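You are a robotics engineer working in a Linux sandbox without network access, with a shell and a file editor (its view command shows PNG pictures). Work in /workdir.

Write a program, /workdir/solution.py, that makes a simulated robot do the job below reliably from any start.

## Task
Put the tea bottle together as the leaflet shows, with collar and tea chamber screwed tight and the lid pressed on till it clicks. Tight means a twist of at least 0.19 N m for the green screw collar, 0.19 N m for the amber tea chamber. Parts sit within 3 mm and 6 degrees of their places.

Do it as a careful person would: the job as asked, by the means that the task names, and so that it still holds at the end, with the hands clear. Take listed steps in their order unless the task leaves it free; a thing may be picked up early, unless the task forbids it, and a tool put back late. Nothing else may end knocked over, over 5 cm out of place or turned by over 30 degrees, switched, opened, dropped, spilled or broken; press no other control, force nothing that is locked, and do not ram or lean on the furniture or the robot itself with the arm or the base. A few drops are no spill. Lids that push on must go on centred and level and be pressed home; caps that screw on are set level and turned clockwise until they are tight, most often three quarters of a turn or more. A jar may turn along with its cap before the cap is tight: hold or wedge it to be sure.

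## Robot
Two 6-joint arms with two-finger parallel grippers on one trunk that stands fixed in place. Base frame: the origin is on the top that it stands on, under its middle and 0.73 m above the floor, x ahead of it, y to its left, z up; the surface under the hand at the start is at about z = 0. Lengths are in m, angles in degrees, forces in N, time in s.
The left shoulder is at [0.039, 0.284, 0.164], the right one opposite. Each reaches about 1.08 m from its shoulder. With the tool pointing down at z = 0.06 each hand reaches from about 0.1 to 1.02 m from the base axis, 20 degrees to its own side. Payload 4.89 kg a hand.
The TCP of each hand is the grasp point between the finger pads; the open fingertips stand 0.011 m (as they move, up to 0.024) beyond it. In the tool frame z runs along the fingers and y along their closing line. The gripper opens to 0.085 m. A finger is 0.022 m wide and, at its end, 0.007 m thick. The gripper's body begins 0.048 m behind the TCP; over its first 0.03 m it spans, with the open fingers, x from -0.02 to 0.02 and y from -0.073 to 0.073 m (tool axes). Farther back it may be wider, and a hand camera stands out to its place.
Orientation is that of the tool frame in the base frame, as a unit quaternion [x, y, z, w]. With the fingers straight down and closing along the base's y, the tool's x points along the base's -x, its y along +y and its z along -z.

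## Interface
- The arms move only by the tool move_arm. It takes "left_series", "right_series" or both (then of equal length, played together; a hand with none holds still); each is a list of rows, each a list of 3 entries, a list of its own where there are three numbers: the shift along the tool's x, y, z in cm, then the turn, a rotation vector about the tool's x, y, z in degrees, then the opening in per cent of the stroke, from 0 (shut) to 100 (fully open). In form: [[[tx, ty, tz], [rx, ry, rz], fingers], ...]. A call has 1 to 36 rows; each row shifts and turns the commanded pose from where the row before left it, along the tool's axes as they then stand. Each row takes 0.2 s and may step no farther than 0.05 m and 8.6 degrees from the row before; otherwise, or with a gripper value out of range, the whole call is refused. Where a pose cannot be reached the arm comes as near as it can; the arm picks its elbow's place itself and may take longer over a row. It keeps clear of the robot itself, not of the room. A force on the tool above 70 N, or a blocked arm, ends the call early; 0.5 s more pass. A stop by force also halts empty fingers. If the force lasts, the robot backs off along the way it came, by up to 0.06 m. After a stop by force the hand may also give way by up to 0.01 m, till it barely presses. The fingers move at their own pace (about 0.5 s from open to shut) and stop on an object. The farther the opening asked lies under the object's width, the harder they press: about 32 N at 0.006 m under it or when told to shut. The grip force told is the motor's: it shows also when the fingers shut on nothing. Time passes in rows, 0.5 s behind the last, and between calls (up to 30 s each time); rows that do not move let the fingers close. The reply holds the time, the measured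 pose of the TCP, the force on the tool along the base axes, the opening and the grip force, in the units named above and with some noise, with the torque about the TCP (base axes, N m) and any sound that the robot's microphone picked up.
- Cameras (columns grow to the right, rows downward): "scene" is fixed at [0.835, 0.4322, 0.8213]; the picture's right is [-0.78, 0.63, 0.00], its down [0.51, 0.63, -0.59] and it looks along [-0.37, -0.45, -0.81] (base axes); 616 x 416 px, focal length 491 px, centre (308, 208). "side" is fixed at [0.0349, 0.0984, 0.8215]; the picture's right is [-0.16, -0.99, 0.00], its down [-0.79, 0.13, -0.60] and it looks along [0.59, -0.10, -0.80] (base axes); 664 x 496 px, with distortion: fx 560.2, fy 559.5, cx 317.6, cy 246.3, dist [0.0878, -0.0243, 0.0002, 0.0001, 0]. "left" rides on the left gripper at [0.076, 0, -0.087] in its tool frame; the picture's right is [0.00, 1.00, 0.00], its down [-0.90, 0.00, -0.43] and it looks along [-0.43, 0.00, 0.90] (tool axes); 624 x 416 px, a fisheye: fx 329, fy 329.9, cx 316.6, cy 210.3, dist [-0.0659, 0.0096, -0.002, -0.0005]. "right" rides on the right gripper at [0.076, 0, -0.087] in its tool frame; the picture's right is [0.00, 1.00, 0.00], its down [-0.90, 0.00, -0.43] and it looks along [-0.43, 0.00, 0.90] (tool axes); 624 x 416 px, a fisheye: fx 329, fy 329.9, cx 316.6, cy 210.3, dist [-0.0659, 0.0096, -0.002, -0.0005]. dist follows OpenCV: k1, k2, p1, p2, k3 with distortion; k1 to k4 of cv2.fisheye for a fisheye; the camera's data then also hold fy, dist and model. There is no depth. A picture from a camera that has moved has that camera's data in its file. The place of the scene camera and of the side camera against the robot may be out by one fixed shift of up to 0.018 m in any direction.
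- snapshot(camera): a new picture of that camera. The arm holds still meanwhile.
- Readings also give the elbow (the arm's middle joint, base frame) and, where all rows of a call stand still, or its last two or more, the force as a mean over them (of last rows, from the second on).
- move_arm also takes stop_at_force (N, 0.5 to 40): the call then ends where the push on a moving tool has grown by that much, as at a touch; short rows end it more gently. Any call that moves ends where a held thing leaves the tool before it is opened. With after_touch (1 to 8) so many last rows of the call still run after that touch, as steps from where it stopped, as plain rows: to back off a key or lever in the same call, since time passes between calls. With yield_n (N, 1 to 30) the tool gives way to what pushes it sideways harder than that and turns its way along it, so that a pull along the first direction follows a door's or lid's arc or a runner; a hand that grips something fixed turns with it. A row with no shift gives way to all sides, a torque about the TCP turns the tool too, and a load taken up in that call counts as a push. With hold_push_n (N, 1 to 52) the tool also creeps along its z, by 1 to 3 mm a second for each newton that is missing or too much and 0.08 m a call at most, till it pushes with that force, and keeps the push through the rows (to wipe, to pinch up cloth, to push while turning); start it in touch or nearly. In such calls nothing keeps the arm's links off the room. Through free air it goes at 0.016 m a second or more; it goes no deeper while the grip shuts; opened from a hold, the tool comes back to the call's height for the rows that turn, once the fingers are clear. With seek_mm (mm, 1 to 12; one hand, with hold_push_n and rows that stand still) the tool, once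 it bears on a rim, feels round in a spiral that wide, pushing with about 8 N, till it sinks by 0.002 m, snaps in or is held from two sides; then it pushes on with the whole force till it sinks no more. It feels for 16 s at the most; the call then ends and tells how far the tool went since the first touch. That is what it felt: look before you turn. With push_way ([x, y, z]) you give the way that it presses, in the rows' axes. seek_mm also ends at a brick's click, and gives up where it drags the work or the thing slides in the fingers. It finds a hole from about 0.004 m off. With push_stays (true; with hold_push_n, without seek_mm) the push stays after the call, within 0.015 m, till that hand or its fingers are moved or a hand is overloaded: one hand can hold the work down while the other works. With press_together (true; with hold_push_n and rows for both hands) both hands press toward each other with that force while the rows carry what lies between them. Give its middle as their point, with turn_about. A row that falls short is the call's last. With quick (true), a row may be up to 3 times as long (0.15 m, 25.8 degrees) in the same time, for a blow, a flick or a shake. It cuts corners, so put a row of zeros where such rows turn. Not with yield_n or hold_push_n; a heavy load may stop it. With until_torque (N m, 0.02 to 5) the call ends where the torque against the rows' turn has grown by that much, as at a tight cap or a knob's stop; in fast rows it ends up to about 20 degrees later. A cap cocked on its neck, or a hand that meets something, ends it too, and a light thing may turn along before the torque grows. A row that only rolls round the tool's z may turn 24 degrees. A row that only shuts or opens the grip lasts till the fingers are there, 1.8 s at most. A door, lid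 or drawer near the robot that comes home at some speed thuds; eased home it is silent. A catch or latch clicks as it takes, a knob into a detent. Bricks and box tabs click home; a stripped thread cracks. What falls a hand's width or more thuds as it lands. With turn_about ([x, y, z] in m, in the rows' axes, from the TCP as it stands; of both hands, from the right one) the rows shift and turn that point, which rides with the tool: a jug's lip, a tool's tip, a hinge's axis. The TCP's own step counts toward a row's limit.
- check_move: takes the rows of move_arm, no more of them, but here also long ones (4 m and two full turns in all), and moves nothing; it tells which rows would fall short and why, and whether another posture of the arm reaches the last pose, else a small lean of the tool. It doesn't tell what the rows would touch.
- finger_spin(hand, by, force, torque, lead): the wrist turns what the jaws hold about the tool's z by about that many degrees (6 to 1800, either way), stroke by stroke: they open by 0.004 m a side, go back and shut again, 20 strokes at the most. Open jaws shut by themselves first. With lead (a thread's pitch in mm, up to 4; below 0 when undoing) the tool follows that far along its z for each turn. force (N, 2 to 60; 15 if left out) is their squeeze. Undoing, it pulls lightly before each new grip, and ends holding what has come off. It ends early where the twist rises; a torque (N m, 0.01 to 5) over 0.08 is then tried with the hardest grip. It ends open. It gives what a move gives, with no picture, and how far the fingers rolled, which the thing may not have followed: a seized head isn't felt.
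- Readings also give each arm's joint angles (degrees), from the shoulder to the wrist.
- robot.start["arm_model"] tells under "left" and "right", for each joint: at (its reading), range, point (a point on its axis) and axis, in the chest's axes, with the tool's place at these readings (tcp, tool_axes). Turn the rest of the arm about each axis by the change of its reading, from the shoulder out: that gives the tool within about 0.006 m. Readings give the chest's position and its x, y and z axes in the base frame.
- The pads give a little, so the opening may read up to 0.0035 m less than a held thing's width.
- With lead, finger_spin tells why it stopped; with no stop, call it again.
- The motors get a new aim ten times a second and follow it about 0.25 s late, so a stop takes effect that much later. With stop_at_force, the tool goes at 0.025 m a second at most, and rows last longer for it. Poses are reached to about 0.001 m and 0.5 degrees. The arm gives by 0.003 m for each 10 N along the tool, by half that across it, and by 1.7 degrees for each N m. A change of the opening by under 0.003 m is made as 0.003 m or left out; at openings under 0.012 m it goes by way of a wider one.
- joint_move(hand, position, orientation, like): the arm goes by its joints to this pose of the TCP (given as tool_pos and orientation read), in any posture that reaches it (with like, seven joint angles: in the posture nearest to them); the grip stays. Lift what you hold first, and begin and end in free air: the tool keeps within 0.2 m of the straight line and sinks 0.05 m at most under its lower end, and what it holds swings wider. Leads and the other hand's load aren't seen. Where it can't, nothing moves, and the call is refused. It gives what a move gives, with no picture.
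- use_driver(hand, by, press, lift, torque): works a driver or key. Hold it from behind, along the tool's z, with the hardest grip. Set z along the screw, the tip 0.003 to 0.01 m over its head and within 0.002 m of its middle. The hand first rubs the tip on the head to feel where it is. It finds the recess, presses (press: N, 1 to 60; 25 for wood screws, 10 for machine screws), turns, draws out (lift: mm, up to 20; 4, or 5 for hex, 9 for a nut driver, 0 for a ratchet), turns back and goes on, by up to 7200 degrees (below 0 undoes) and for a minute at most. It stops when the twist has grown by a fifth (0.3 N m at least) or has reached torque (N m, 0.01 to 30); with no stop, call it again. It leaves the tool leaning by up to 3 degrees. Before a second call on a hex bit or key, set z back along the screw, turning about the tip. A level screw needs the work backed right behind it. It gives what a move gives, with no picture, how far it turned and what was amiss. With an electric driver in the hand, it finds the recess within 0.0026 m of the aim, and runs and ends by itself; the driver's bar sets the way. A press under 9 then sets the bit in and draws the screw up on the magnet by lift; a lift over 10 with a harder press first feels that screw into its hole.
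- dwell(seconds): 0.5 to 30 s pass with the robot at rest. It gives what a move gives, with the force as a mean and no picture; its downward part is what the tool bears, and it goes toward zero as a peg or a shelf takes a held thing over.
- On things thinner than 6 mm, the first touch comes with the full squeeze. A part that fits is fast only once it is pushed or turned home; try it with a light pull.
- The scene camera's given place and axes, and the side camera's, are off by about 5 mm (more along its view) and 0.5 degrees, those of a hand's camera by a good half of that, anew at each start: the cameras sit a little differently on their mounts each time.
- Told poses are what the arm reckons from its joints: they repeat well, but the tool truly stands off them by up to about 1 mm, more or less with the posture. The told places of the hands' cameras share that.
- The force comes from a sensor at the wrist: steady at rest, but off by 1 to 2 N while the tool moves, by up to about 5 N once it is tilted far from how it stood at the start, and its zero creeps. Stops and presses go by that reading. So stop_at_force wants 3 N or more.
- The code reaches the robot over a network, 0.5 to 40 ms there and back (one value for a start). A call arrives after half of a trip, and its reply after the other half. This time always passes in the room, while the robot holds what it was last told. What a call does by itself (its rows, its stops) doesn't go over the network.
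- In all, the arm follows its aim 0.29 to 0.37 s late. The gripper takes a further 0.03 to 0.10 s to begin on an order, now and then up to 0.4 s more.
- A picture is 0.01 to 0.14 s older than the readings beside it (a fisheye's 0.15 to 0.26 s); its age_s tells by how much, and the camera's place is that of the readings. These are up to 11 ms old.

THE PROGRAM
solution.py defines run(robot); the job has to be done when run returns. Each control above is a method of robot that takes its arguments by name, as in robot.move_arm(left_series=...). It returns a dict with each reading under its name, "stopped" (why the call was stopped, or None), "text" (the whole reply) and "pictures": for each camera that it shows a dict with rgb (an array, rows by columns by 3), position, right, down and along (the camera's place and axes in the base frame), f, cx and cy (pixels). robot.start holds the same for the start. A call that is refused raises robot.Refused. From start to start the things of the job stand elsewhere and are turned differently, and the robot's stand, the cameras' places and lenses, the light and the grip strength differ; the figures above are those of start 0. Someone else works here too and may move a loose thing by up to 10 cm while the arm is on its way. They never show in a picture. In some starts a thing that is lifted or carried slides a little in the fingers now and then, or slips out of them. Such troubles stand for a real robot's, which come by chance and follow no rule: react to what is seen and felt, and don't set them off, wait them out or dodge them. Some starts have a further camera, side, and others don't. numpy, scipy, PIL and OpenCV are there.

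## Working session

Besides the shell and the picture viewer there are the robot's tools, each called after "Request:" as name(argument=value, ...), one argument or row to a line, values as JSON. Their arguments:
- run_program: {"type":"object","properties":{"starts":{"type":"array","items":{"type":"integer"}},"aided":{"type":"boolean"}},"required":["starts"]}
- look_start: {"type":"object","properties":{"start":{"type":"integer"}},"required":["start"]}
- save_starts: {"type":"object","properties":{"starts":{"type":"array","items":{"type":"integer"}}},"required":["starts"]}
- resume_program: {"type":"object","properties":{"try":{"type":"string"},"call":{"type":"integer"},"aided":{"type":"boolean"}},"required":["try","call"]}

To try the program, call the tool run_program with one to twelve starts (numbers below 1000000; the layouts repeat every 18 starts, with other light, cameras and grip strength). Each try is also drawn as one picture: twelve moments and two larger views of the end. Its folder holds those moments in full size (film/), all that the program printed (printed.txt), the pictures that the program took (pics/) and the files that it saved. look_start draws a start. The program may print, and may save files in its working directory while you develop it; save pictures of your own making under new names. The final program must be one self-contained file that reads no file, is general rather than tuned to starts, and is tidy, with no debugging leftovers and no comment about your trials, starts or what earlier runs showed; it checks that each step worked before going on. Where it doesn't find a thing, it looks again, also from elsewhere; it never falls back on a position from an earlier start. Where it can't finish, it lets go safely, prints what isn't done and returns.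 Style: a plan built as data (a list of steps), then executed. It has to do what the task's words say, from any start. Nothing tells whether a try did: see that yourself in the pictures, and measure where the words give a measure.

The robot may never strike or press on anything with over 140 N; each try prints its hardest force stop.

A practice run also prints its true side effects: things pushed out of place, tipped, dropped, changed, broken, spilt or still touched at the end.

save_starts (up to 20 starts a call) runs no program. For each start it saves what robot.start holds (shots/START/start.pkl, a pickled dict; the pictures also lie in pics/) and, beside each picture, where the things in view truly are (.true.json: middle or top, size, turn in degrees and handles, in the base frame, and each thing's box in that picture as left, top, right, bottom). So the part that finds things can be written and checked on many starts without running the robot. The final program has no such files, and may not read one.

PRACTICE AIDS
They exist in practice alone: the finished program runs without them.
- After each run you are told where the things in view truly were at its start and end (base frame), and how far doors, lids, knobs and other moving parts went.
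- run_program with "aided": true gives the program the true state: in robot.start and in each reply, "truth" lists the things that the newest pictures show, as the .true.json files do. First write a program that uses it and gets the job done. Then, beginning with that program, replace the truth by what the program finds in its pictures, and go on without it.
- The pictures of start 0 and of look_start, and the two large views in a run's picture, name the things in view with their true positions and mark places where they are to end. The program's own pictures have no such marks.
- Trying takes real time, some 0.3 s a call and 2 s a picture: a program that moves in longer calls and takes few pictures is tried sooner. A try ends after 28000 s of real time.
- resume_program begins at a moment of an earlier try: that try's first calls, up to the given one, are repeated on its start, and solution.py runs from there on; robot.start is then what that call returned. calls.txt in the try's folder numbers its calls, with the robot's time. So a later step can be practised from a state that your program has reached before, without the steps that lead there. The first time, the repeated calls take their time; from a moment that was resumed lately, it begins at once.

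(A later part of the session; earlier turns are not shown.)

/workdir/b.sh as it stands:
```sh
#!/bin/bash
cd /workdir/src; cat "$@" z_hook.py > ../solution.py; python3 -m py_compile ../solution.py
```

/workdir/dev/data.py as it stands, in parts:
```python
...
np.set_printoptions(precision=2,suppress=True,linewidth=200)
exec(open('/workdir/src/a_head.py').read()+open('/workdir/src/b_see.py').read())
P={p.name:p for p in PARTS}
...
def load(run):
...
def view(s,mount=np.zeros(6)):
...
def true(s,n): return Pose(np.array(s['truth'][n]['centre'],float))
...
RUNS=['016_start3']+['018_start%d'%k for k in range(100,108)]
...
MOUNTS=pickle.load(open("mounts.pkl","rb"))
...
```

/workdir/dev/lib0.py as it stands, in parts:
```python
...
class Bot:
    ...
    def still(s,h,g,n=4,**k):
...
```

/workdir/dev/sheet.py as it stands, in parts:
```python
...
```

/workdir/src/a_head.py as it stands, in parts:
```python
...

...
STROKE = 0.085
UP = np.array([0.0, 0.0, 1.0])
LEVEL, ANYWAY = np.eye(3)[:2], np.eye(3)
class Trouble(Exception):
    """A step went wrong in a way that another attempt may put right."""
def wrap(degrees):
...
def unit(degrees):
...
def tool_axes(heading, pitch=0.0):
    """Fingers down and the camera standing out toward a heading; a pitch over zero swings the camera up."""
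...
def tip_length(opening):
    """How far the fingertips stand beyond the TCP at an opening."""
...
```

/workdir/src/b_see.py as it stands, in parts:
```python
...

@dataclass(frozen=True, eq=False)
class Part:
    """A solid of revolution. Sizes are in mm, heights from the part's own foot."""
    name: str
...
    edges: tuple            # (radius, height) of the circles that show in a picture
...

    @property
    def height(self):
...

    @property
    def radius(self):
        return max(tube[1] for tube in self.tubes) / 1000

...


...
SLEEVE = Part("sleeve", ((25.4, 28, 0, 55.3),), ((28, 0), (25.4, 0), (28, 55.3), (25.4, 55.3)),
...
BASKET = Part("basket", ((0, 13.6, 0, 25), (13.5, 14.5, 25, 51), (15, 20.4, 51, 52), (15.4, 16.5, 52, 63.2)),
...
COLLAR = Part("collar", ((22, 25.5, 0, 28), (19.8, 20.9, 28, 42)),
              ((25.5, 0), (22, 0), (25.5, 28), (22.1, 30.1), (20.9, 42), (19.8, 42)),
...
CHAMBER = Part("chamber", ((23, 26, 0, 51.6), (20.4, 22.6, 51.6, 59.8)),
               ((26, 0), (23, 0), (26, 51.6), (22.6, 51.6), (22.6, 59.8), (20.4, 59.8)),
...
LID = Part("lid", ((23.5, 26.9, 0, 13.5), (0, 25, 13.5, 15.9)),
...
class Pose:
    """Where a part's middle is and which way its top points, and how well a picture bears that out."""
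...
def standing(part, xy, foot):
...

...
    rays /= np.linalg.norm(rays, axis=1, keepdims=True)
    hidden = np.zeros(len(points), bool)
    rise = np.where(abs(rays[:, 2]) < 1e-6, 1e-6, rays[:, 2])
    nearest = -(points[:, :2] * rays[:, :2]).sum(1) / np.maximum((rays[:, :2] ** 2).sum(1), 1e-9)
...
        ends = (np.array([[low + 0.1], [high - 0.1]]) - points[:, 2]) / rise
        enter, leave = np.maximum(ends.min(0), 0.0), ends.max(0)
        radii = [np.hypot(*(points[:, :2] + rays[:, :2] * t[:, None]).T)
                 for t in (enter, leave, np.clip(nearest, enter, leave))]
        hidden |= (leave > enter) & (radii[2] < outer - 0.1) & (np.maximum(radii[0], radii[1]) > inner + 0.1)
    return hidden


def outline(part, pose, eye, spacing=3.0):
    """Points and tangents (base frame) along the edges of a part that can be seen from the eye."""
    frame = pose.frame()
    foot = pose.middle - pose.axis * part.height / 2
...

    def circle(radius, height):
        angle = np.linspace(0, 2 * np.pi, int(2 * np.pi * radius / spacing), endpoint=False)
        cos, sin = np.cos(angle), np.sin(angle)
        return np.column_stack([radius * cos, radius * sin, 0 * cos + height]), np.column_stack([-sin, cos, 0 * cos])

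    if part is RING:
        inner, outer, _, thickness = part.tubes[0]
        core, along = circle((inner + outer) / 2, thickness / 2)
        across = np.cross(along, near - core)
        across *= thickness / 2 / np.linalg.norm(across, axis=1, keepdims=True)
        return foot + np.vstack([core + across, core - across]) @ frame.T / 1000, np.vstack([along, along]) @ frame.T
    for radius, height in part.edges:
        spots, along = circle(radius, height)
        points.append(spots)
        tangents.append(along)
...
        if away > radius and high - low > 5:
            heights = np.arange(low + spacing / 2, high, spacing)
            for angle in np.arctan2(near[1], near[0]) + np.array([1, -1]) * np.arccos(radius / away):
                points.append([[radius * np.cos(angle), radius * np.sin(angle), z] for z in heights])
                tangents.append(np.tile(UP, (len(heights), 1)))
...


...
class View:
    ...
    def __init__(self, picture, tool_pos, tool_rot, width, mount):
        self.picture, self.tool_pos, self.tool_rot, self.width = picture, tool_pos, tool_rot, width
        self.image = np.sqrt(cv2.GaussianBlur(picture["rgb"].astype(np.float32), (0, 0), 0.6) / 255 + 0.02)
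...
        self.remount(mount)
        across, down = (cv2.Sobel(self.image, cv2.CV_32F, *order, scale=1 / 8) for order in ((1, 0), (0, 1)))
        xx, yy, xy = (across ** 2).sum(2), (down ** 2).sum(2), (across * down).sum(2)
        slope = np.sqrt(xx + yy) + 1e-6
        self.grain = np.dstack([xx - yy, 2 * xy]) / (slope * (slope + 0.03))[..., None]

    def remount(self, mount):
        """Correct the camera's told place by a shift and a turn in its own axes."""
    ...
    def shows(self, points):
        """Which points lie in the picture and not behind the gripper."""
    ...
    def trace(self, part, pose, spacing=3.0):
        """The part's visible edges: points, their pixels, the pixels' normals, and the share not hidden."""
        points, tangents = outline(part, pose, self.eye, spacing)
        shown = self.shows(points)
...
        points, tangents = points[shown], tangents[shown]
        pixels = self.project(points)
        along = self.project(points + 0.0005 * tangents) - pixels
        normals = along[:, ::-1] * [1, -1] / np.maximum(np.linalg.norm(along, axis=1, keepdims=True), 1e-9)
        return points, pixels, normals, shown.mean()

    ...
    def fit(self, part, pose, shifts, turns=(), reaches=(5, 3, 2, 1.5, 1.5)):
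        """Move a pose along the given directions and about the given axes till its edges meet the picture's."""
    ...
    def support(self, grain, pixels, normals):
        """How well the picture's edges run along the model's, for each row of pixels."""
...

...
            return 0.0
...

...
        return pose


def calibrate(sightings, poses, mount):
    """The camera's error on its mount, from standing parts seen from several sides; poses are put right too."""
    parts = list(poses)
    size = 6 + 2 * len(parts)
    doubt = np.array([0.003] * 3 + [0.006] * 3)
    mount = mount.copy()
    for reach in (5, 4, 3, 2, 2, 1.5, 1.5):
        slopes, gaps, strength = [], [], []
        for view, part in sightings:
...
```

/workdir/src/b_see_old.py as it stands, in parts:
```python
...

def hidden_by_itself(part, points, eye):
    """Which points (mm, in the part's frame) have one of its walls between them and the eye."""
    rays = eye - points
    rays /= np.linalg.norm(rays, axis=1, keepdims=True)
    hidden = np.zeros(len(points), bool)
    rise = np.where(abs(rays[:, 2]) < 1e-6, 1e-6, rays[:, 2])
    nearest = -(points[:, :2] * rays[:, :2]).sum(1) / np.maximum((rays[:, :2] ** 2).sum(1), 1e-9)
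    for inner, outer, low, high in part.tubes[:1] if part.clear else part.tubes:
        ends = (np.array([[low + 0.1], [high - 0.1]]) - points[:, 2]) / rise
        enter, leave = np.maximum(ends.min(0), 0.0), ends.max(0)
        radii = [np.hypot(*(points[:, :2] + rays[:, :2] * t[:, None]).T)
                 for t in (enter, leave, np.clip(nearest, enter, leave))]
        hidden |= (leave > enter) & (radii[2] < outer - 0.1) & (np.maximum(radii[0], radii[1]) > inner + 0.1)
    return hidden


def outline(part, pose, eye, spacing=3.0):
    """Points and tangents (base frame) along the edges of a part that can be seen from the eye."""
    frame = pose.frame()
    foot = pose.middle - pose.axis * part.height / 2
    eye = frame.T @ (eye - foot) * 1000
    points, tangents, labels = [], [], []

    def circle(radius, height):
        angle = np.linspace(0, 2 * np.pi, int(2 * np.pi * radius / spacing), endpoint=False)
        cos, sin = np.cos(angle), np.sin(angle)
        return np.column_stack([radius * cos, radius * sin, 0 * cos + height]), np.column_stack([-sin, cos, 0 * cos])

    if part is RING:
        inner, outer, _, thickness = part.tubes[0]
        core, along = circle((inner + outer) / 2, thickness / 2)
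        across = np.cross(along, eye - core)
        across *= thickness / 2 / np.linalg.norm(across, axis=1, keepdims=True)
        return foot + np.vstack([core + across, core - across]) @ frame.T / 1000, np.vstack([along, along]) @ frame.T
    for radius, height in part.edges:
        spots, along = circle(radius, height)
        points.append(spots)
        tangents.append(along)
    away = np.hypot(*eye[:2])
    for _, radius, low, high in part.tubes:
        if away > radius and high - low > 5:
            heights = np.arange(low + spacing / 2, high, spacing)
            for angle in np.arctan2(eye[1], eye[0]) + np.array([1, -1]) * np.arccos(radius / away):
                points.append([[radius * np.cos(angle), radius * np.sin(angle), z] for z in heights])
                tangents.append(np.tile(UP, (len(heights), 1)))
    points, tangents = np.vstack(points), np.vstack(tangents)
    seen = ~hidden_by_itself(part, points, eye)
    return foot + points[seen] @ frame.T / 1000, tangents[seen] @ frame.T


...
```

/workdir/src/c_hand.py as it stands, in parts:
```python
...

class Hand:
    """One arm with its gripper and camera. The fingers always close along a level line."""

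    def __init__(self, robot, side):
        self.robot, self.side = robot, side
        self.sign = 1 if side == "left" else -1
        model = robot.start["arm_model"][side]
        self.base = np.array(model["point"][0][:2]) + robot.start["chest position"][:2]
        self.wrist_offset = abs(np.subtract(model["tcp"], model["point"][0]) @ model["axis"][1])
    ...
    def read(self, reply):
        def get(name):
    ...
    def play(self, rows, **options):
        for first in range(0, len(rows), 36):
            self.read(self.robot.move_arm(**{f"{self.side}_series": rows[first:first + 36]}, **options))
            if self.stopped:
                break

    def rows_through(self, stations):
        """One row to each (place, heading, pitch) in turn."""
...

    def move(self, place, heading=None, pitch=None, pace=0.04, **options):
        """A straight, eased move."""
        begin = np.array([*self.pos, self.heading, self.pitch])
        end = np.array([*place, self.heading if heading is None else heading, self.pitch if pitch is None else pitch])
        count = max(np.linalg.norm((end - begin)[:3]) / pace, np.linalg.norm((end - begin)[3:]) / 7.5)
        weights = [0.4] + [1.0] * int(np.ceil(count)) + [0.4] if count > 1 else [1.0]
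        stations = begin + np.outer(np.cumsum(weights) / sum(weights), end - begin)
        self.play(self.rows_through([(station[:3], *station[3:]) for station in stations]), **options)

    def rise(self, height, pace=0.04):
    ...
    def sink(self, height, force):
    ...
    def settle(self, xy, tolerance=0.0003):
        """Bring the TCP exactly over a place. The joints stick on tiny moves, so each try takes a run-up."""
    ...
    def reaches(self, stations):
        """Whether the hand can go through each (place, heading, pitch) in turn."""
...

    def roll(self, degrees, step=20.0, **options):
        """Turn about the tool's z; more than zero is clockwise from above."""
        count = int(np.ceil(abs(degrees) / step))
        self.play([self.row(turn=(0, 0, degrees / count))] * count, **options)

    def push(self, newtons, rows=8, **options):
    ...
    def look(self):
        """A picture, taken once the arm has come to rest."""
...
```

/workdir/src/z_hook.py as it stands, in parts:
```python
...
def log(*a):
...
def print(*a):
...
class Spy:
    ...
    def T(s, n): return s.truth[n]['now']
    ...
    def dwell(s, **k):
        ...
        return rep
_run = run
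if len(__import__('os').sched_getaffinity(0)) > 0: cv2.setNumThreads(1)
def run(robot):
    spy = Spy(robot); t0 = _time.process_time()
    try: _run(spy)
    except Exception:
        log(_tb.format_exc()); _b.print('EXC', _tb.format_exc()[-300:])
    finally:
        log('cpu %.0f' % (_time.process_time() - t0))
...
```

View /workdir/v/a.png

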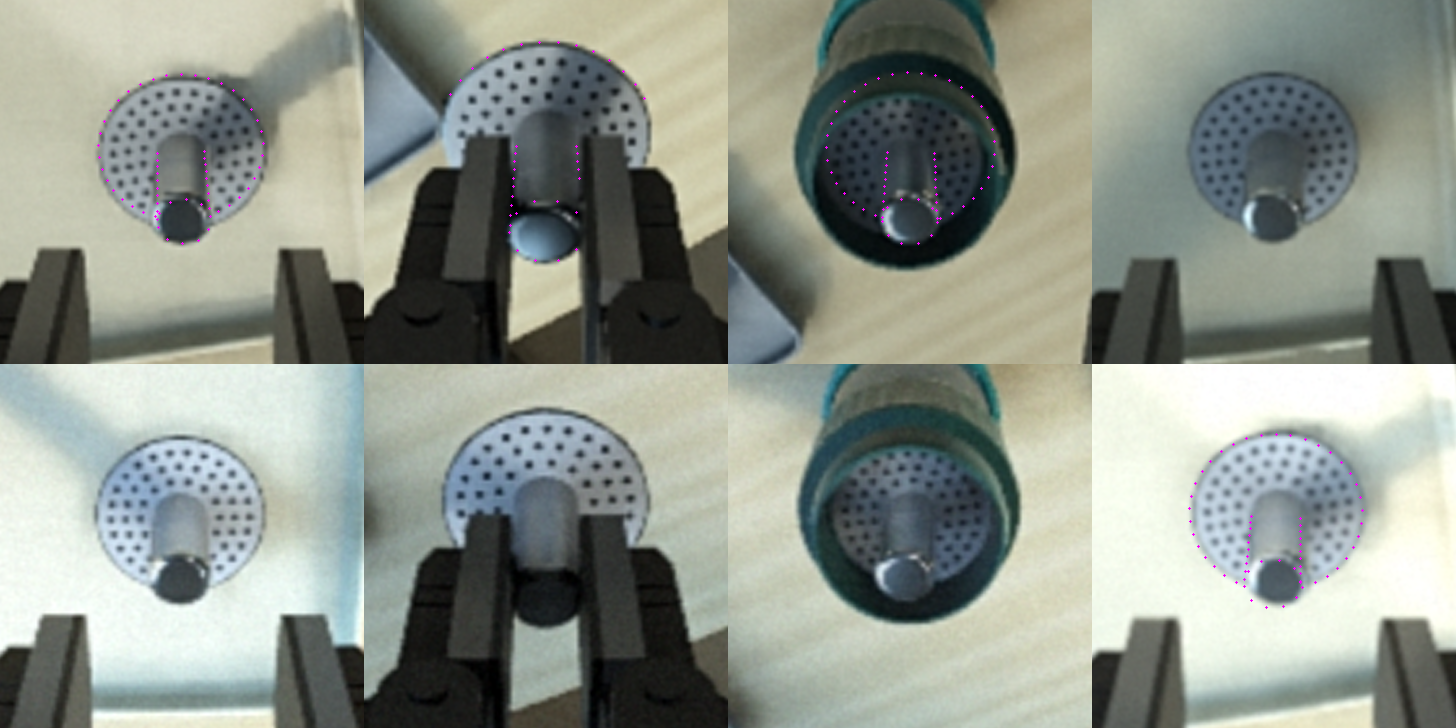

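```bash
cd /workdir && cp src/b_see.py src/b_see_old.py && python3 - <<'E'
s=open('src/b_see.py').read()
a=s.index('@dataclass(frozen=True, eq=False)'); b=s.index('@dataclass\nclass Pose')
s=s[:a]+'''@dataclass(frozen=True, eq=False)
class Part:
    """A solid of revolution. Sizes are in mm, heights from the part's own foot."""
    name: str
    tubes: tuple            # (inner radius, outer radius, from, to) of its opaque walls
    edges: tuple            # (radius, height) of the circles that show in a picture
    seat: float = 0.0       # height of its foot in the finished bottle
    colour: tuple = ()      # least and most redness, blueness and brightness against the surroundings
    lying: float = 90.0     # tilt at which it comes to rest on its side
    glass: tuple = ()       # its clear walls

    @property
    def height(self):
        return max(tube[3] for tube in self.tubes + self.glass) / 1000

    @property
    def radius(self):
        return max(tube[1] for tube in self.tubes) / 1000

    def depth(self, axis):
        """How far it reaches below its middle when its top points along an axis."""
        rims = np.array([(outer, z) for _, outer, *ends in self.tubes for z in ends]) / 1000
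        return np.max(rims[:, 0] * np.hypot(*axis[:2]) - (rims[:, 1] - self.height / 2) * axis[2])


BODY = Part("body", ((0, 27.8, 0, 10.5),), ((27.8, 0), (27.8, 10.5), (24.5, 104.5), (20.9, 125), (16.6, 125)),
            colour=((-0.45, -0.15, -0.8), (-0.05, 0.05, -0.15)), glass=((22, 24.5, 10.5, 104.5), (16.6, 20.9, 112, 125)))
SLEEVE = Part("sleeve", ((25.4, 28, 0, 55.3),), ((28, 0), (25.4, 0), (28, 55.3), (25.4, 55.3)),
              10, ((-1.6, -0.12, -0.9), (-0.6, 0.2, 0.6)))
BASKET = Part("basket", ((0, 13.6, 0, 25), (13.5, 14.5, 25, 51), (15, 20.4, 51, 52), (15.4, 16.5, 52, 63.2)),
              ((13.6, 0), (20.4, 52), (15.4, 63.2)), 75, ((-0.25, -0.08, -0.9), (0.03, 0.17, -0.1)), 82.5)
RING = Part("ring", ((17.5, 20.9, 0, 3.4),), (), 127, ((0.12, -0.8, -0.6), (0.6, 0.05, 0.2)))
COLLAR = Part("collar", ((22, 25.5, 0, 28), (19.8, 20.9, 28, 42)),
              ((25.5, 0), (22, 0), (25.5, 28), (22.1, 30.1), (20.9, 42), (19.8, 42)),
              113, ((-0.55, -0.22, -1.3), (-0.1, 0.05, -0.33)))
DISC = Part("disc", ((0, 18.6, 0, 1.1), (0, 5.0, 1.1, 26.5), (0, 5.8, 26.5, 29.8)), ((18.6, 1.1), (5.8, 29.0)),
            141, ((-0.2, -0.05, -0.6), (0.0, 0.14, -0.12)), 114)
CHAMBER = Part("chamber", ((23, 26, 0, 51.6), (20.4, 22.6, 51.6, 59.8)),
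               ((26, 0), (23, 0), (26, 51.6), (22.6, 51.6), (22.6, 59.8), (20.4, 59.8)),
               141, ((0.08, -0.55, -0.6), (0.33, -0.18, 0.15)))
LID = Part("lid", ((23.5, 26.9, 0, 13.5), (0, 25, 13.5, 15.9)),
           ((26.9, 0), (23.5, 0), (26.9, 13.5), (25, 15.9), (21.1, 15.9)),
           193, ((-0.6, -0.17, -1.1), (-0.15, 0.07, -0.4)))
PARTS = (BODY, SLEEVE, BASKET, RING, COLLAR, DISC, CHAMBER, LID)


def assembly(parts):
    """The body with some parts in their seats, as one solid."""
    return Part("bottle",
                tuple((inner, outer, low + part.seat, high + part.seat)
                      for part in parts for inner, outer, low, high in part.tubes),
                tuple((radius, height + part.seat) for part in parts for radius, height in part.edges),
                glass=BODY.glass)


'''+s[b:]
a=s.index('def hidden_by_itself'); b=s.index('def outline')
s=s[:a]+'''def hidden_by(part, pose, points, eye):
    """Which points have one of a part's walls between them and the eye."""
    frame, foot = pose.frame(), pose.middle - pose.axis * part.height / 2
    points = (points - foot) @ frame * 1000
    rays = (eye - foot) @ frame * 1000 - points
    rays /= np.linalg.norm(rays, axis=1, keepdims=True)
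    hidden = np.zeros(len(points), bool)
    rise = np.where(abs(rays[:, 2]) < 1e-6, 1e-6, rays[:, 2])
    nearest = -(points[:, :2] * rays[:, :2]).sum(1) / np.maximum((rays[:, :2] ** 2).sum(1), 1e-9)
    for inner, outer, low, high in part.tubes:
        ends = (np.array([[low + 0.1], [high - 0.1]]) - points[:, 2]) / rise
        enter, leave = np.maximum(ends.min(0), 0.0), ends.max(0)
        radii = [np.hypot(*(points[:, :2] + rays[:, :2] * t[:, None]).T)
                 for t in (enter, leave, np.clip(nearest, enter, leave))]
        hidden |= (leave > enter) & (radii[2] < outer - 0.1) & (np.maximum(radii[0], radii[1]) > inner + 0.1)
    return hidden


'''+s[b:]
s=s.replace('''    eye = frame.T @ (eye - foot) * 1000
    points, tangents, labels = [], [], []
''','''    near = frame.T @ (eye - foot) * 1000
    points, tangents = [], []
''').replace("np.cross(along, eye - core)","np.cross(along, near - core)").replace('''    away = np.hypot(*eye[:2])
    for _, radius, low, high in part.tubes:''','''    away = np.hypot(*near[:2])
    for _, radius, low, high in part.tubes + part.glass:''').replace("np.arctan2(eye[1], eye[0])","np.arctan2(near[1], near[0])").replace('''    points, tangents = np.vstack(points), np.vstack(tangents)
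    seen = ~hidden_by_itself(part, points, eye)
    return foot + points[seen] @ frame.T / 1000, tangents[seen] @ frame.T
''','''    points, tangents = foot + np.vstack(points) @ frame.T / 1000, np.vstack(tangents) @ frame.T
    seen = ~hidden_by(part, pose, points, eye)
    return points[seen], tangents[seen]
''')
s=s.replace('''        self.remount(mount)
        across''','''        self.screens = []           # (part, pose) of what stands in the way
        self.remount(mount)
        across''').replace('''        shown = self.shows(points)
        points, tangents = points[shown]''','''        shown = self.shows(points)
        for screen in self.screens:
            shown &= ~hidden_by(*screen, points, self.eye)
        points, tangents = points[shown]''')
a=s.index('def calibrate')
s=s[:a].rstrip('\n')+'''

    def rating(self, part, pose):
        """How sure it is that a part, and nothing else, shows at a pose that has been fitted."""
        _, pixels, normals, share = self.trace(part, pose)
        if len(pixels) < 12:
            return 0.0
        rating = (self.support(self.grain, pixels[None], normals)[0] + pose.score) / 2 * share ** 0.25
        if part.colour:
            colour = self.colour(pose, pixels)
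            excess = (colour - np.clip(colour, *part.colour)) / [0.08, 0.08, 0.15]
            rating *= np.exp(-excess @ excess)
        return rating

    def match(self, part, pose, shifts=LEVEL, turns=(), reaches=(5, 3, 2, 1.5, 1.5)):
        """A fitted pose with its rating as the score."""
        pose = self.fit(part, pose, shifts, turns, reaches)
        pose.score = self.rating(part, pose)
        return pose


'''+s[a:]
open('src/b_see.py','w').write(s)
E
cd dev && cat > t4.py <<'E'
from data import *
V=[]
for run in RUNS:
    S=load(run)
    for s in S:
        if s['tag'] in('pick disc','down disc','place disc','lifted disc','pick collar','pick lid') and 'disc' in s['truth'] and s['truth']['disc']['tilt']==0 and (run,s['cam']) in MOUNTS and s['truth']['disc']['centre'][2] not in (0.156,):
            v=view(s,MOUNTS[run,s['cam']]); p=true(s,'disc')
            if p.middle[2]<0.023: p.middle[2]=0.022
            if v.trace(DISC,p)[3]>0.4 and np.linalg.norm(p.middle-v.eye)<0.22: V.append((v,p,s['tag']))
print(len(V))
def mk(x): R,t,rs,rk,z0,ze,H=x; return Part('disc',((0,R,0,t),(0,rs,t,z0),(0,rk,z0,H)),((R,t),(rk,ze)))
def ev(x,show=False):
    P_=mk(x); sc=[];E=[]
    for v,p,tag in V:
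        q=Pose(p.middle+[0,0,(x[6]-30)/2000]); 
        if show:
            f=v.fit(P_,q,ANYWAY,LEVEL); E.append([*((f.middle-q.middle)@v.tool_rot*1000),*np.degrees(f.axis@v.tool_rot)[:2],f.score])
        else:
            f=v.fit(P_,q,LEVEL,reaches=(4,2,1.5)); sc.append(f.score)
    if show: print('mean',np.mean(E,0),'sd',np.std(E,0))
    return np.mean(sc or [0])
x=np.array([18.6,1.1,5.0,5.8,26.5,29.0,29.8]); ev(x,True); best=ev(x)
for it in range(3):
    for k,st in ((0,.2),(1,.3),(2,.15),(3,.15),(5,.4)):
        for sg in (1,-1):
            while True:
                y=x.copy(); y[k]+=sg*st/(1+(it>1))
                if k==5: y[6]=y[5]+0.1
                if y[1]<0.3: break
                e=ev(y)
                if e>best: best,x=e,y
                else: break
    print(x,best)
ev(x,True)
E
python3 t4.py
```

```text
42
mean [-0.08 -0.13 -1.28  0.08  0.5   0.53] sd [1.38 0.79 3.46 3.2  1.6  0.05]
[18.8   1.4   5.45  5.8  26.5  29.4  29.5 ] 0.513316391033292
[18.8   2.3   5.45  5.8  26.5  29.4  29.5 ] 0.5230928145745886
[18.8   2.3   5.45  5.8  26.5  29.4  29.5 ] 0.5230928145745886
mean [-0.66 -0.12  1.04 -0.14  0.14  0.56] sd [1.01 0.82 2.68 2.49 1.19 0.06]
```

```bash
cd /workdir && sed -i 's/((0, 18.6, 0, 1.1), (0, 5.0, 1.1, 26.5), (0, 5.8, 26.5, 29.8)), ((18.6, 1.1), (5.8, 29.0))/((0, 18.7, 0, 2), (0, 5.4, 2, 26.5), (0, 5.8, 26.5, 29.8)), ((18.7, 2), (5.8, 29.4))/' src/b_see.py && cat > src/d_job.py <<'E'


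# ---------------------------------------------------------------- the job

@dataclass(frozen=True)
class Grip:
    """How a standing part is taken."""
    tips: float             # height of the fingertips over the part's foot
    clear: float            # opening on the way in and out
    asked: float            # opening asked for the hold
    width: float            # opening that the part leaves
    aside: float = 0.0      # distance from the part's axis, along the closing line


GRIPS = {
    SLEEVE: Grip(0.041, 0.018, 0.0, 0.005, 0.026),      # soft, so it is pinched by its wall
    BASKET: Grip(0.054, 0.050, 0.026, 0.0335),
    RING: Grip(-0.0058, 0.048, 0.0426, 0.0413),         # on its post: from outside, barely touching
    COLLAR: Grip(0.010, 0.064, 0.043, 0.051),
    DISC: Grip(0.017, 0.030, 0.0, 0.0116),
    CHAMBER: Grip(0.031, 0.064, 0.044, 0.052),
    LID: Grip(0.005, 0.066, 0.046, 0.054),
}
FLAT_RING = Grip(0.0003, 0.004, 0.0165, 0.0165)         # off its post: spread from inside
RECEIVERS = {RING: BASKET, DISC: COLLAR, CHAMBER: COLLAR, LID: CHAMBER}
PROUD = {COLLAR: 0.008, CHAMBER: 0.008, LID: 0.0015}    # how far over its seat a part rests until it is driven home
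FLOORS = (0.0, 0.007)                                   # the table and a tray
POST = 0.0196                                           # the shoulder of the ring's post
HIGH = 0.33                                             # over everything on the table
SURE = 0.36                                             # the rating from which a part counts as seen
LOOKOUTS = (((0.29, 0.14), (0.41, 0.14)), ((0.2, 0.22), (0.52, 0.22)), ((0.35, 0.03), (0.35, 0.32)))


@dataclass
class Grasp:
    hand: Hand
    place: np.ndarray
    heading: float
    pitch: float


def level(part, floors=FLOORS):
    return [(floor + part.height / 2, UP) for floor in floors]


def toppled(part):
    """The ways in which a part may lie after a fall."""
    slope = np.radians(part.lying)
    axes = [UP, -UP] + [np.append(np.sin(slope) * unit(yaw), np.cos(slope)) for yaw in range(0, 360, 15)]
    return [(np.mean(FLOORS) + part.depth(axis), axis) for axis in (axes[:1] if part is RING else axes)]


def agreed(views, part, rests, centre, reach):
    """The poses of a part that two views bear out, the likeliest first."""
    turns = [UP] if len(rests) > 2 else ()
    found = []
    for view in views:
        for candidate in view.candidates(part, rests, centre, reach, 6 + len(rests)):
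            pose = view.match(part, candidate, LEVEL, turns)
            if pose.score > 0.2:
                second = max(other.match(part, pose, LEVEL, turns).score for other in views if other is not view)
                found.append(Pose(pose.middle, pose.axis, min(pose.score, second)))
    return sorted((pose for pose in found if pose.score > 0.25), key=lambda pose: -pose.score)


class Job:
    def __init__(self, robot):
        self.robot = robot
        self.hands = [Hand(robot, "left"), Hand(robot, "right")]
        self.hand = self.hands[0]       # the one at work
        self.poses = {}                 # where the body and each loose part were last seen
        self.fitted = [BODY]
        self.bottle = BODY
        self.failed_headings = []

    @property
    def axis(self):
        return self.poses[BODY].xy

    def standing_bottle(self):
        return self.bottle, standing(self.bottle, self.axis, 0.0)

    # ------------------------------------------------------------ getting about

    def park(self, hand):
        place = np.array([0.3, 0.36 * hand.sign, HIGH])
        if np.linalg.norm(hand.pos - place) > 0.02:
            hand.rise(max(HIGH, hand.pos[2]))
            hand.move(place, hand.neutral(place), 0.0)

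    def use(self, hand):
        """Make room for a hand."""
        for other in self.hands:
            if other is not hand:
                self.park(other)
        self.hand = hand
        return hand

    def travel(self, place, heading, pitch=0.0, hang=0.025):
        """Go to a place over the top of the bottle; hang is how far the hand or its load reaches below the TCP."""
        hand = self.hand
        if np.linalg.norm(hand.pos[:2] - place[:2]) > 0.015 or abs(hand.heading - heading) > 10:
            height = max(self.bottle.height + hang + 0.025, hand.pos[2], place[2])
            if height > hand.pos[2] + 0.003:
                hand.rise(height)
            hand.move([*place[:2], height], heading, pitch)
        hand.move(place, heading, pitch, guarded=True)

    def room(self, place, heading, pitch, opening, but):
        """The least gap between the hand at a pose and the things round it."""
        points = place + hand_points(opening) @ tool_axes(heading, pitch).T
        gap = 0.015
        for part, pose in self.poses.items():
            if part is not but:
                part, pose = self.standing_bottle() if part is BODY else (part, pose)
                low = points[points[:, 2] < pose.middle[2] + part.depth(-pose.axis) + 0.006]
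                half = pose.axis[:2] * part.height / 2
                for centre in (pose.xy - half / 2, pose.xy + half / 2):
                    distances = np.linalg.norm(low[:, :2] - centre, axis=1)
                    gap = min(gap, distances.min(initial=1.0) - part.radius - np.linalg.norm(half) / 2)
        return gap

    # ------------------------------------------------------------ finding

    def survey(self):
        """Find all the parts from high up."""
        views = []
        for lookouts in LOOKOUTS:
            views += self.overlook(lookouts)
            sightings = [(pose, part) for part in PARTS
                         for pose in agreed(views, part, level(part, self.floors(part)[-1:]), np.array([0.36, 0.0]), 0.4)]
            self.poses = {}
            for pose, part in sorted(sightings, key=lambda sighting: -sighting[0].score):
                if part not in self.poses and all(np.linalg.norm(pose.xy - other.xy) > 0.04 for other in self.poses.values()):
                    self.poses[part] = pose
            if len(self.poses) == len(PARTS):
                return
        raise Trouble("not found: " + ", ".join(part.name for part in PARTS if part not in self.poses))

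    def overlook(self, lookouts):
        views = []
        for hand in self.hands:
            hand.opening = STROKE
            hand.rise(max(HIGH, hand.pos[2]))
        for hand in self.hands:
            self.use(hand)
            for x, y in lookouts:
                hand.move([x, y * hand.sign, HIGH], 180.0 - 90.0 * hand.sign, 0.0)
                views.append(hand.look())
        return views

    @staticmethod
    def floors(part):
        return {BODY: FLOORS[:1], RING: (*FLOORS, POST)}.get(part, FLOORS)

    def search(self, part):
        """Find a part that isn't where it was: near that place first, then all over the table."""
        hand, centre = self.hand, self.poses[part].xy
        shape = self.bottle if part is BODY else part
        rests = level(shape, FLOORS[:1]) if part is BODY else toppled(part) + level(part, (POST,) * (part is RING))
        hand.opening = STROKE
        hand.rise(max(HIGH, hand.pos[2]))
        views = []
        for turn in (-70.0, 70.0):
            heading = hand.neutral(centre) + turn
            hand.move([*centre, HIGH], heading, 0.0)
            views.append(hand.look())
        for lookouts in ((), *LOOKOUTS):
            views += self.overlook(lookouts) if lookouts else []
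            for view in views:
                view.screens = [] if part is BODY else [self.standing_bottle()]
            for pose in agreed(views, shape, rests, centre, 0.4 if lookouts else 0.18):
                if all(np.linalg.norm(pose.xy - other.xy) > 0.03 for name, other in self.poses.items() if name is not part):
                    self.poses[part] = pose
                    return
        raise Trouble(f"the {part.name} is nowhere to be seen")

    def spot(self, view, part, guess):
        """A loose part's pose in a close view, or None."""
        view.screens = [self.standing_bottle()]
        for reach in (0.0, 0.12):
            candidates = view.candidates(part, [(guess.middle[2], guess.axis)], guess.xy, reach, 4)
            poses = [view.match(part, view.fit(part, pose, ANYWAY), ANYWAY, pose.frame().T[:2]) for pose in candidates]
            pose = max(poses, key=lambda pose: pose.score, default=None)
            if pose and pose.score > SURE:
                break
        else:
            return None
        floor = min(self.floors(part), key=lambda floor: abs(floor + part.height / 2 - pose.middle[2]))
        sight = pose.middle - view.eye
        flat = view.match(part, Pose(pose.middle + sight * (floor + part.height / 2 - pose.middle[2]) / sight[2]))
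        return flat if pose.tilt < 12 and flat.score > 0.8 * pose.score else pose

    def spot_bottle(self, view):
        """Put the bottle's place right from a view; tells how far it was out, or None if it doesn't show."""
        bottle, guess = self.standing_bottle()
        for reach in (0.0, 0.12):
            poses = [view.match(bottle, pose) for pose in view.candidates(bottle, level(bottle, FLOORS[:1]), guess.xy, reach, 3)]
            pose = max(poses, key=lambda pose: pose.score, default=None)
            if pose and pose.score > 0.28:
                self.poses[BODY] = standing(BODY, pose.xy, 0.0)
                return np.linalg.norm(pose.xy - guess.xy)
        return None

    def face_bottle(self, top, ahead=0.03):
        """A view of the bottle from just over a height, once it is seen to stand still."""
        hand = self.hand
        hand.opening = STROKE
        for _ in range(6):
            heading = hand.neutral(self.axis)
            self.travel([*(self.axis + ahead * unit(heading)), top + 0.045], heading)
            view = hand.look()
            error = self.spot_bottle(view)
            if error is None:
                self.search(BODY)
            elif error < 0.003:
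                return view
        raise Trouble("the bottle doesn't show clearly")

    def calibrate(self, side):
        """Learn how a hand's camera sits on its mount, by looking at the body from several sides."""
        hand = self.use(self.hands[side == "right"])
        self.face_bottle(BODY.height)
        views = []
        for turn, back, height in ((-120, 0.0, 0.17), (0, 0.06, 0.19), (120, 0.0, 0.17), (60, -0.03, 0.28)):
            heading = hand.neutral(self.axis) + turn
            hand.move([*(self.axis - back * unit(heading)), height], heading)
            views.append(hand.look())
        poses = {part: Pose(pose.middle.copy()) for part, pose in self.poses.items()}
        sightings = [(view, part) for view in views for part, pose in poses.items()
                     if view.trace(part, pose)[3] > 0.8 and view.match(part, pose).score > (0.2 if part is BODY else SURE)]
        mount = calibrate(sightings, poses, calibrate(sightings, poses, hand.mount))
        misses = [np.linalg.norm(view.fit(BODY, poses[BODY], LEVEL).xy - poses[BODY].xy) for view in views]
        if max(misses) > 0.001 or sum(part is BODY for _, part in sightings) < len(views):
            raise Trouble(f"the {side} camera's views of the body don't agree")
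        hand.mount = mount
        self.poses.update(poses)

    # ------------------------------------------------------------ taking

    def grip_for(self, part):
        return FLAT_RING if part is RING and self.poses[part].middle[2] < POST - 0.004 else GRIPS[part]

    def grasp_place(self, part, heading, pitch):
        pose, grip = self.poses[part], self.grip_for(part)
        axes = tool_axes(heading, pitch)
        tips = pose.middle + pose.axis * (grip.tips - part.height / 2) + axes[:, 1] * grip.aside
        return tips - axes[:, 2] * tip_length(grip.width)

    def choose(self, part, options):
        """The roomiest of some (heading, pitch, place) that a hand can reach."""
        pose = self.poses[part]
        for hand in sorted(self.hands, key=lambda hand: np.linalg.norm(hand.base - pose.xy)):
            neutral, ranked = hand.neutral(pose.xy), []
            for heading, pitch, place, opening, cost in options:
                turn = wrap(heading - neutral)
                cost += 2e-5 * abs(turn) - self.room(place, heading, pitch, opening, part)
                cost += sum(0.004 for failed in self.failed_headings if abs(wrap(2 * (heading - failed))) < 50)
                if abs(turn) < 165:
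                    ranked.append((cost, Grasp(hand, place, neutral + turn, pitch)))
            self.use(hand)
            for _, grasp in sorted(ranked, key=lambda entry: entry[0])[:30]:
                stations = [(grasp.place + height * UP, grasp.heading, grasp.pitch) for height in (0.15, 0.05, 0.0)]
                if hand.reaches(stations):
                    return grasp
        raise Trouble(f"the {part.name} is out of reach")

    def choose_grasp(self, part):
        pose, grip = self.poses[part], self.grip_for(part)
        if pose.tilt > 4:
            lean = np.degrees(np.arctan2(pose.axis[1], pose.axis[0]))
            ways = [(lean, -pose.tilt, 0.0), (lean + 180.0, pose.tilt, 0.0)]
        else:
            pitches = (0.0, 14.0, 24.0) if part is DISC else (0.0, 10.0)
            ways = [(heading, pitch, 1e-4 * pitch) for heading in range(0, 360, 15) for pitch in pitches]
        return self.choose(part, [(heading, pitch, self.grasp_place(part, heading, pitch), grip.clear, cost)
                                  for heading, pitch, cost in ways])

    def approach(self, part):
        """Hover over a loose part until two looks agree on where it is."""
        grasp, last = None, None
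        for _ in range(8):
            pose = self.poses[part]
            if pose.tilt > 35:
                self.stand_up(part)
                grasp = None
                continue
            grasp = grasp or self.choose_grasp(part)
            self.hand.opening = max(0.055, self.grip_for(part).clear)
            place = self.grasp_place(part, grasp.heading, grasp.pitch)
            self.travel([*place[:2], pose.middle[2] + part.depth(-pose.axis) + 0.045], grasp.heading, grasp.pitch)
            seen = self.spot(self.hand.look(), part, pose)
            if seen is None:
                self.search(part)
                grasp, last = None, None
                continue
            self.poses[part] = seen
            if last and np.linalg.norm(seen.middle - last.middle) < 0.002:
                grasp.place = self.grasp_place(part, grasp.heading, grasp.pitch)
                return grasp
            if np.linalg.norm(seen.middle - pose.middle) > 0.01 or abs(seen.tilt - pose.tilt) > 4:
                grasp = None
            last = seen if grasp else None
        raise Trouble(f"no steady sight of the {part.name}")

    def take(self, part):
        """Pick a part up; gives its pose in the tool's frame."""
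        grasp = self.approach(part)
        hand, grip, pose = self.hand, self.grip_for(part), self.poses[part]
        self.failed_headings.append(grasp.heading)
        hand.opening = grip.clear
        top = pose.middle[2] + part.depth(-pose.axis)
        hand.move([*grasp.place[:2], top + 0.005 + tip_length(grip.clear)])
        hand.settle(grasp.place[:2], 0.0005)
        if grip is FLAT_RING:
            hand.sink(grasp.place[2] - 0.003, 3.0)
            hand.rise(hand.pos[2] + 0.0007)
        elif hand.sink(grasp.place[2], 4.0):
            raise Trouble(f"the fingers met something on their way down to the {part.name}")
        if grip is GRIPS[RING]:
            return self.coax_ring(grasp)
        hand.grip(grip.asked)
        if part is not RING and not hand.holds(grip.width):
            raise Trouble(f"the fingers missed the {part.name}")
        held = hand.carried(pose)
        held.middle[1] = -grip.aside
        return held

    def coax_ring(self, grasp):
        """Find the opening at which the soft ring is held but not squeezed against its post, and lift it off."""
        hand, grip, rest = self.hand, GRIPS[RING], self.poses[RING]
        opening, met = grip.asked, False
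        for _ in range(24):
            hand.grip(opening)
            squeeze = hand.mean_squeeze()
            if squeeze > 1.3:
                opening, met = opening + 0.0005, True
            elif squeeze < 0.2 and not met:
                opening -= 0.0003
            else:
                expected = hand.carried(rest)
                hand.shift(0.008 * UP, 0.003)
                seen = hand.look().match(RING, hand.seen_at(expected), ANYWAY, LEVEL, (12, 8, 5, 3, 2, 1.5, 1.5))
                if seen.score > SURE and seen.middle[2] > rest.middle[2] + 0.0055 and seen.tilt < 4:
                    return hand.carried(seen)
                hand.shift(-0.008 * UP, 0.003)
                opening -= 0.00025
            hand.grip(grip.clear)
            if opening < 0.039:
                break
            hand.settle(grasp.place[:2], 0.0005)
        raise Trouble("the ring doesn't come off its post")

    def stand_up(self, part):
        raise Trouble(f"the {part.name} has toppled")

    # ------------------------------------------------------------ joining

    def measure_held(self, view, part, held):
        """The held part's pose as a view shows it."""
        hand = self.hand
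        expected = hand.seen_at(held)
        view.screens = []
        steady = view.match(part, expected, LEVEL)
        free = max((view.match(part, Pose(expected.middle - slid * UP, expected.axis), ANYWAY, [hand.rot[:, 1]],
                               (8, 5, 3, 2, 1.5, 1.5)) for slid in (0.0, 0.004, 0.008)), key=lambda pose: pose.score)
        pose = steady if steady.score > 0.85 * free.score else free
        if pose.score < 0.25:
            raise Trouble(f"the {part.name} doesn't show in the fingers")
        return pose

    def line_up(self, part, held):
        """Bring a held part exactly over the bottle; gives the TCP's offset from the part's foot."""
        hand, steady = self.hand, False
        for _ in range(6):
            heading = hand.neutral(self.axis)
            pitch = np.degrees(np.arctan2(held.axis[0], -held.axis[2]))
            offset = -tool_axes(heading, pitch) @ (held.middle - held.axis * part.height / 2)
            hang = max(offset[2], tip_length(hand.width))
            place = [*(self.axis + offset[:2] - 0.06 * unit(heading)), self.bottle.height + hang + 0.02]
            self.travel(place, heading, pitch, hang - 0.005)
            view = hand.look()
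            pose = self.measure_held(view, part, held)
            held = hand.carried(pose)
            view.screens = [(part, pose)]
            error = self.spot_bottle(view)
            if error is None:
                raise Trouble("the bottle isn't where it was")
            if steady and error < 0.001 and pose.tilt < 2.5:
                break
            steady = error < 0.01
        else:
            raise Trouble(f"the {part.name} doesn't line up with the bottle")
        target = self.axis
        if part in RECEIVERS:
            receiver = RECEIVERS[part]
            view.screens.append(self.standing_bottle())
            target = view.fit(receiver, standing(receiver, target, receiver.seat / 1000), LEVEL, reaches=(2, 1.5, 1.5)).xy
        offset = hand.pos - (pose.middle - pose.axis * part.height / 2)
        hand.move([*(target + offset[:2]), hand.pos[2]])
        hand.move([*(target + offset[:2]), self.bottle.height + max(offset[2], tip_length(hand.width)) + 0.005])
        hand.settle(target + offset[:2])
        return offset

    def lower(self, part, offset):
        """Let a part that is lined up down onto the bottle, and let go."""
        hand, rest = self.hand, part.seat / 1000 + PROUD.get(part, 0.0)
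        tips = tip_length(hand.width)
        if part is SLEEVE:          # the inner finger has to stay over the body; the sleeve glides the rest
            blocked = hand.sink(BODY.height + tips + 0.003, 5.0)
        elif part is RING:
            spread = hand.width < 0.03
            blocked = hand.sink((self.bottle.height if spread else rest) + tips + 0.001, 3.0) and hand.pos[2] - offset[2] > rest + 0.014
        else:
            touched = hand.sink(rest + offset[2] - 0.005, 4.0)
            blocked = not touched or hand.pos[2] - offset[2] > rest + 0.003
        if blocked:
            hand.shift(0.01 * UP)
            return False
        hand.grip(FLAT_RING.clear if part is RING and spread else GRIPS[part].clear)
        hand.shift(0.015 * UP)
        return True

    def on_bottle(self, part, foot):
        """The pose of a part that should be on the bottle with its foot at a height, or None if it isn't there."""
        view = self.face_bottle(max(self.bottle.height, foot + part.height))
        view.screens = [self.standing_bottle()]
        level_fit = view.match(part, standing(part, self.axis, foot), ANYWAY, reaches=(3, 2, 1.5, 1.5))
        free = view.match(part, standing(part, self.axis, foot), ANYWAY, LEVEL, (8, 5, 3, 2, 1.5, 1.5))
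        return level_fit, free

    def put(self, part):
        """Fetch a part and set it in its place on the bottle."""
        held = self.take(part)
        for _ in range(3):
            offset = self.line_up(part, held)
            if self.lower(part, offset):
                break
        else:
            raise Trouble(f"the {part.name} doesn't go onto the bottle")
        self.on_bottle(part, part.seat / 1000 + PROUD.get(part, 0.0))
        self.failed_headings = []
        del self.poses[part]
        if part not in PROUD:
            self.fit(part)

    def fit(self, part):
        self.fitted.append(part)
        self.bottle = assembly(self.fitted)

    def regrip(self, part, foot, turn, tips, asked):
        """Take hold of a part on the bottle afresh, with the wrist wound back; gives the height of its foot."""
        hand, width = self.hand, GRIPS[part].width
        hand.opening = GRIPS[part].clear
        heading = hand.neutral(self.axis) + turn
        above = [*self.axis, foot + max(tips + 0.012, part.height - 0.02) + tip_length(width)]
        hand.move([*self.axis, max(hand.pos[2], above[2])])
        hand.roll(hand.heading - heading)
        hand.move(above, heading, 0.0)
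        pose = hand.look().match(part, standing(part, self.axis, foot), ANYWAY, reaches=(8, 5, 3, 2, 1.5, 1.5))
        if pose.score < 0.25:
            raise Trouble(f"the {part.name} doesn't show on the bottle")
        self.poses[BODY] = standing(BODY, pose.xy, 0.0)
        hand.settle(pose.xy, 0.0005)
        hand.sink(foot + tips + tip_length(width), 6.0)
        hand.grip(asked)
        return pose.middle[2] - part.height / 2

    def screw(self, part):
        """Run a part down its thread, then tighten it with the bottle pressed onto the table so that it can't turn along."""
        hand, grip, seat = self.hand, GRIPS[part], part.seat / 1000
        foot = seat + PROUD[part]
        for _ in range(6):
            self.regrip(part, foot, 155.0, grip.tips, grip.asked)
            begin = hand.heading
            hand.roll(310.0, 12.0, hold_push_n=14.0, until_torque=0.1)
            snug = "torque" in (hand.stopped or "")
            foot = max(seat, foot - 0.004 * (begin - hand.heading) / 360.0)
            self.poses[BODY] = standing(BODY, hand.pos[:2], 0.0)
            hand.grip(grip.clear)
            hand.shift(0.012 * UP)
            if snug:
                break
        shoulder = part.tubes[0][3] / 1000 + (0.002 if part is COLLAR else 0.0)
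        self.regrip(part, seat, 60.0, shoulder + 0.001, 0.03)
        hand.push(36.0, 10)
        hand.roll(70.0, 2.0, hold_push_n=36.0, until_torque=0.36)
        tight = "torque" in (hand.stopped or "")
        hand.grip(grip.clear)
        hand.shift(0.02 * UP)
        self.on_bottle(part, seat)
        if not tight:
            raise Trouble(f"the {part.name} isn't tight")
        self.fit(part)

    def press(self, part):
        """Press the lid in its middle until it clicks."""
        hand, top = self.hand, part.seat / 1000 + PROUD[part] + part.height
        hand.opening = 0.0
        hand.move([*self.axis, top + 0.045])
        hand.grip(0.0)
        hand.move([*self.axis, top + tip_length(0.0) + 0.006])
        hand.settle(self.axis, 0.0006)
        hand.sink(top + tip_length(0.0) - 0.004, 4.0)
        for force in (20.0, 32.0, 42.0, 52.0):
            hand.push(force)
            if "snap" in hand.text or "click" in hand.text:
                break
        else:
            raise Trouble("the lid doesn't click")
        hand.shift(0.03 * UP)
        self.on_bottle(part, part.seat / 1000)
        self.fit(part)


PLAN = [
    (Job.survey, ()),
    (Job.calibrate, ("left",)),
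    (Job.calibrate, ("right",)),
    (Job.put, (SLEEVE,)),
    (Job.put, (BASKET,)),
    (Job.put, (RING,)),
    (Job.put, (COLLAR,)),
    (Job.screw, (COLLAR,)),
    (Job.put, (DISC,)),
    (Job.put, (CHAMBER,)),
    (Job.screw, (CHAMBER,)),
    (Job.put, (LID,)),
    (Job.press, (LID,)),
]


def run(robot):
    job = Job(robot)
    for action, arguments in PLAN:
        for attempt in range(3):
            try:
                getattr(job, action.__name__)(*arguments)
                break
            except Trouble as trouble:
                print(trouble)
                job.hand.grip(max(job.hand.width + 0.012, 0.05))
                job.hand.shift(0.03 * UP)
        else:
            break
    for hand in job.hands:
        job.park(hand)
E
python3 - <<'E'
s=open('/workdir/src/c_hand.py').read()
s=s.replace('''class Hand:''','''def hand_points(opening):
    """Points over the fingers, their links, the gripper's body and its camera, in the tool's frame."""
    tip, half = tip_length(opening), opening / 2
    boxes = (((-0.011, 0.011), (half, half + 0.008), (tip - 0.02, tip)),
             ((-0.014, 0.014), (half, half + 0.022), (-0.02, tip - 0.028)),
             ((-0.02, 0.02), (0.0, 0.073), (-0.078, -0.02)),
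             ((-0.062, 0.1), (0.0, 0.045), (-0.13, -0.055)),
             ((-0.05, 0.05), (0.0, 0.05), (-0.26, -0.13)))
    grids = [np.meshgrid(*(np.linspace(low, high, 2 + int((high - low) / 0.014)) for low, high in box)) for box in boxes]
    points = np.vstack([np.stack(grid, -1).reshape(-1, 3) for grid in grids])
    return np.vstack([points, points * [1, -1, 1]])


class Hand:''')
s=s.replace('''            if self.stopped:
                break

    def rows_through''','''            if self.stopped and "left the tool" in self.stopped:
                raise Trouble("a part slipped out of the fingers")
            if self.stopped:
                break

    def rows_through''')
s=s.replace('''    def move(self, place, heading=None, pitch=None, pace=0.04, **options):''','''    def move(self, place, heading=None, pitch=None, pace=0.04, guarded=False):''')
s=s.replace('''for station in stations]), **options)
''','''for station in stations]))
        if self.stopped:
            raise Trouble(f"the {self.side} hand was stopped on its way")

    def shift(self, step, pace=0.04):
        self.move(self.pos + step, pace=pace)
''')
s=s.replace('''    def roll(self''','''    def holds(self, width):
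        return self.squeeze > 5.0 and abs(self.width - width) < 0.003

    def mean_squeeze(self):
        readings = [self.squeeze]
        for _ in range(2):
            self.read(self.robot.dwell(seconds=0.5))
            readings.append(self.squeeze)
        return np.mean(readings)

    def carried(self, pose):
        """A pose in the tool's frame."""
        return Pose((pose.middle - self.pos) @ self.rot, pose.axis @ self.rot)

    def seen_at(self, held):
        """A carried pose in the base frame."""
        return Pose(self.pos + self.rot @ held.middle, self.rot @ held.axis)

    def roll(self''')
s=s.replace("count = int(np.ceil(abs(degrees) / step))","count = max(1, int(np.ceil(abs(degrees) / step)))")
open('/workdir/src/c_hand.py','w').write(s)
h=open('/workdir/src/z_hook.py').read()
h=h.replace("_run = run\n",'''SPY = None
def _err(part, pose):
    t = SPY.truth.get(getattr(part, 'name', '')) if SPY else None
    if pose is None: return 'None'
    s = '%s tilt %.1f sc %.2f' % (np.round(pose.middle * 1000, 1), pose.tilt, pose.score)
    if t: s += ' ERR %s ttilt %s' % (np.round((pose.middle - t['now']['centre']) * 1000, 1), t['now']['tilt'])
    return s
def _wrap(name, after=None, head=False):
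    f = getattr(Job, name, None)
    if f is None: return
    def g(self, *a, **k):
        global JOB
        JOB = self
        label = name + ' ' + ' '.join(getattr(x, 'name', x) for x in a if isinstance(x, (Part, str)))
        if head: log('=====' if head == 1 else '--', label); SPY.tag = label
        r = f(self, *a, **k)
        if after: log('     >', label, after(self, a, r))
        return r
    g.__name__ = name
    setattr(Job, name, g)
if 'Job' in globals():
    _wrap('survey', lambda j, a, r: ''.join('\\n       %s %s' % (p.name, _err(p, q)) for p, q in j.poses.items()), 1)
    _wrap('calibrate', lambda j, a, r: '%s body %s' % (np.round(j.hand.mount * 1000, 1), _err(BODY, j.poses[BODY])), 1)
    for _n in ('put', 'screw', 'press'): _wrap(_n, None, 1)
    for _n in ('take', 'lower', 'stand_up', 'recover', 'coax_ring'): _wrap(_n, None, 2)
    _wrap('line_up', lambda j, a, r: np.round(r * 1000, 1), 2)
    _wrap('search', lambda j, a, r: _err(a[0], j.poses[a[0]]), 2)
    _wrap('spot', lambda j, a, r: _err(a[1], r))
    _wrap('measure_held', lambda j, a, r: _err(a[1], r))
    _wrap('spot_bottle', lambda j, a, r: '%s %s' % (None if r is None else round(r * 1000, 1), _err(BODY, j.poses[BODY])))
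    _wrap('on_bottle', lambda j, a, r: ' | '.join(_err(a[0], x) for x in r) if isinstance(r, tuple) else _err(a[0], r), 2)
    _wrap('regrip', lambda j, a, r: '%s want %.1f' % (r, a[1] * 1000))
    _wrap('choose', lambda j, a, r: '%s h%.0f p%.0f' % (r.hand.side, r.heading, r.pitch))
_run = run
''').replace("    spy = Spy(robot);","    global SPY\n    SPY = spy = Spy(robot);")
open('/workdir/src/z_hook.py','w').write(h)
E
./b.sh a_head.py b_see.py c_hand.py d_job.py
```

```text
(no output)
```

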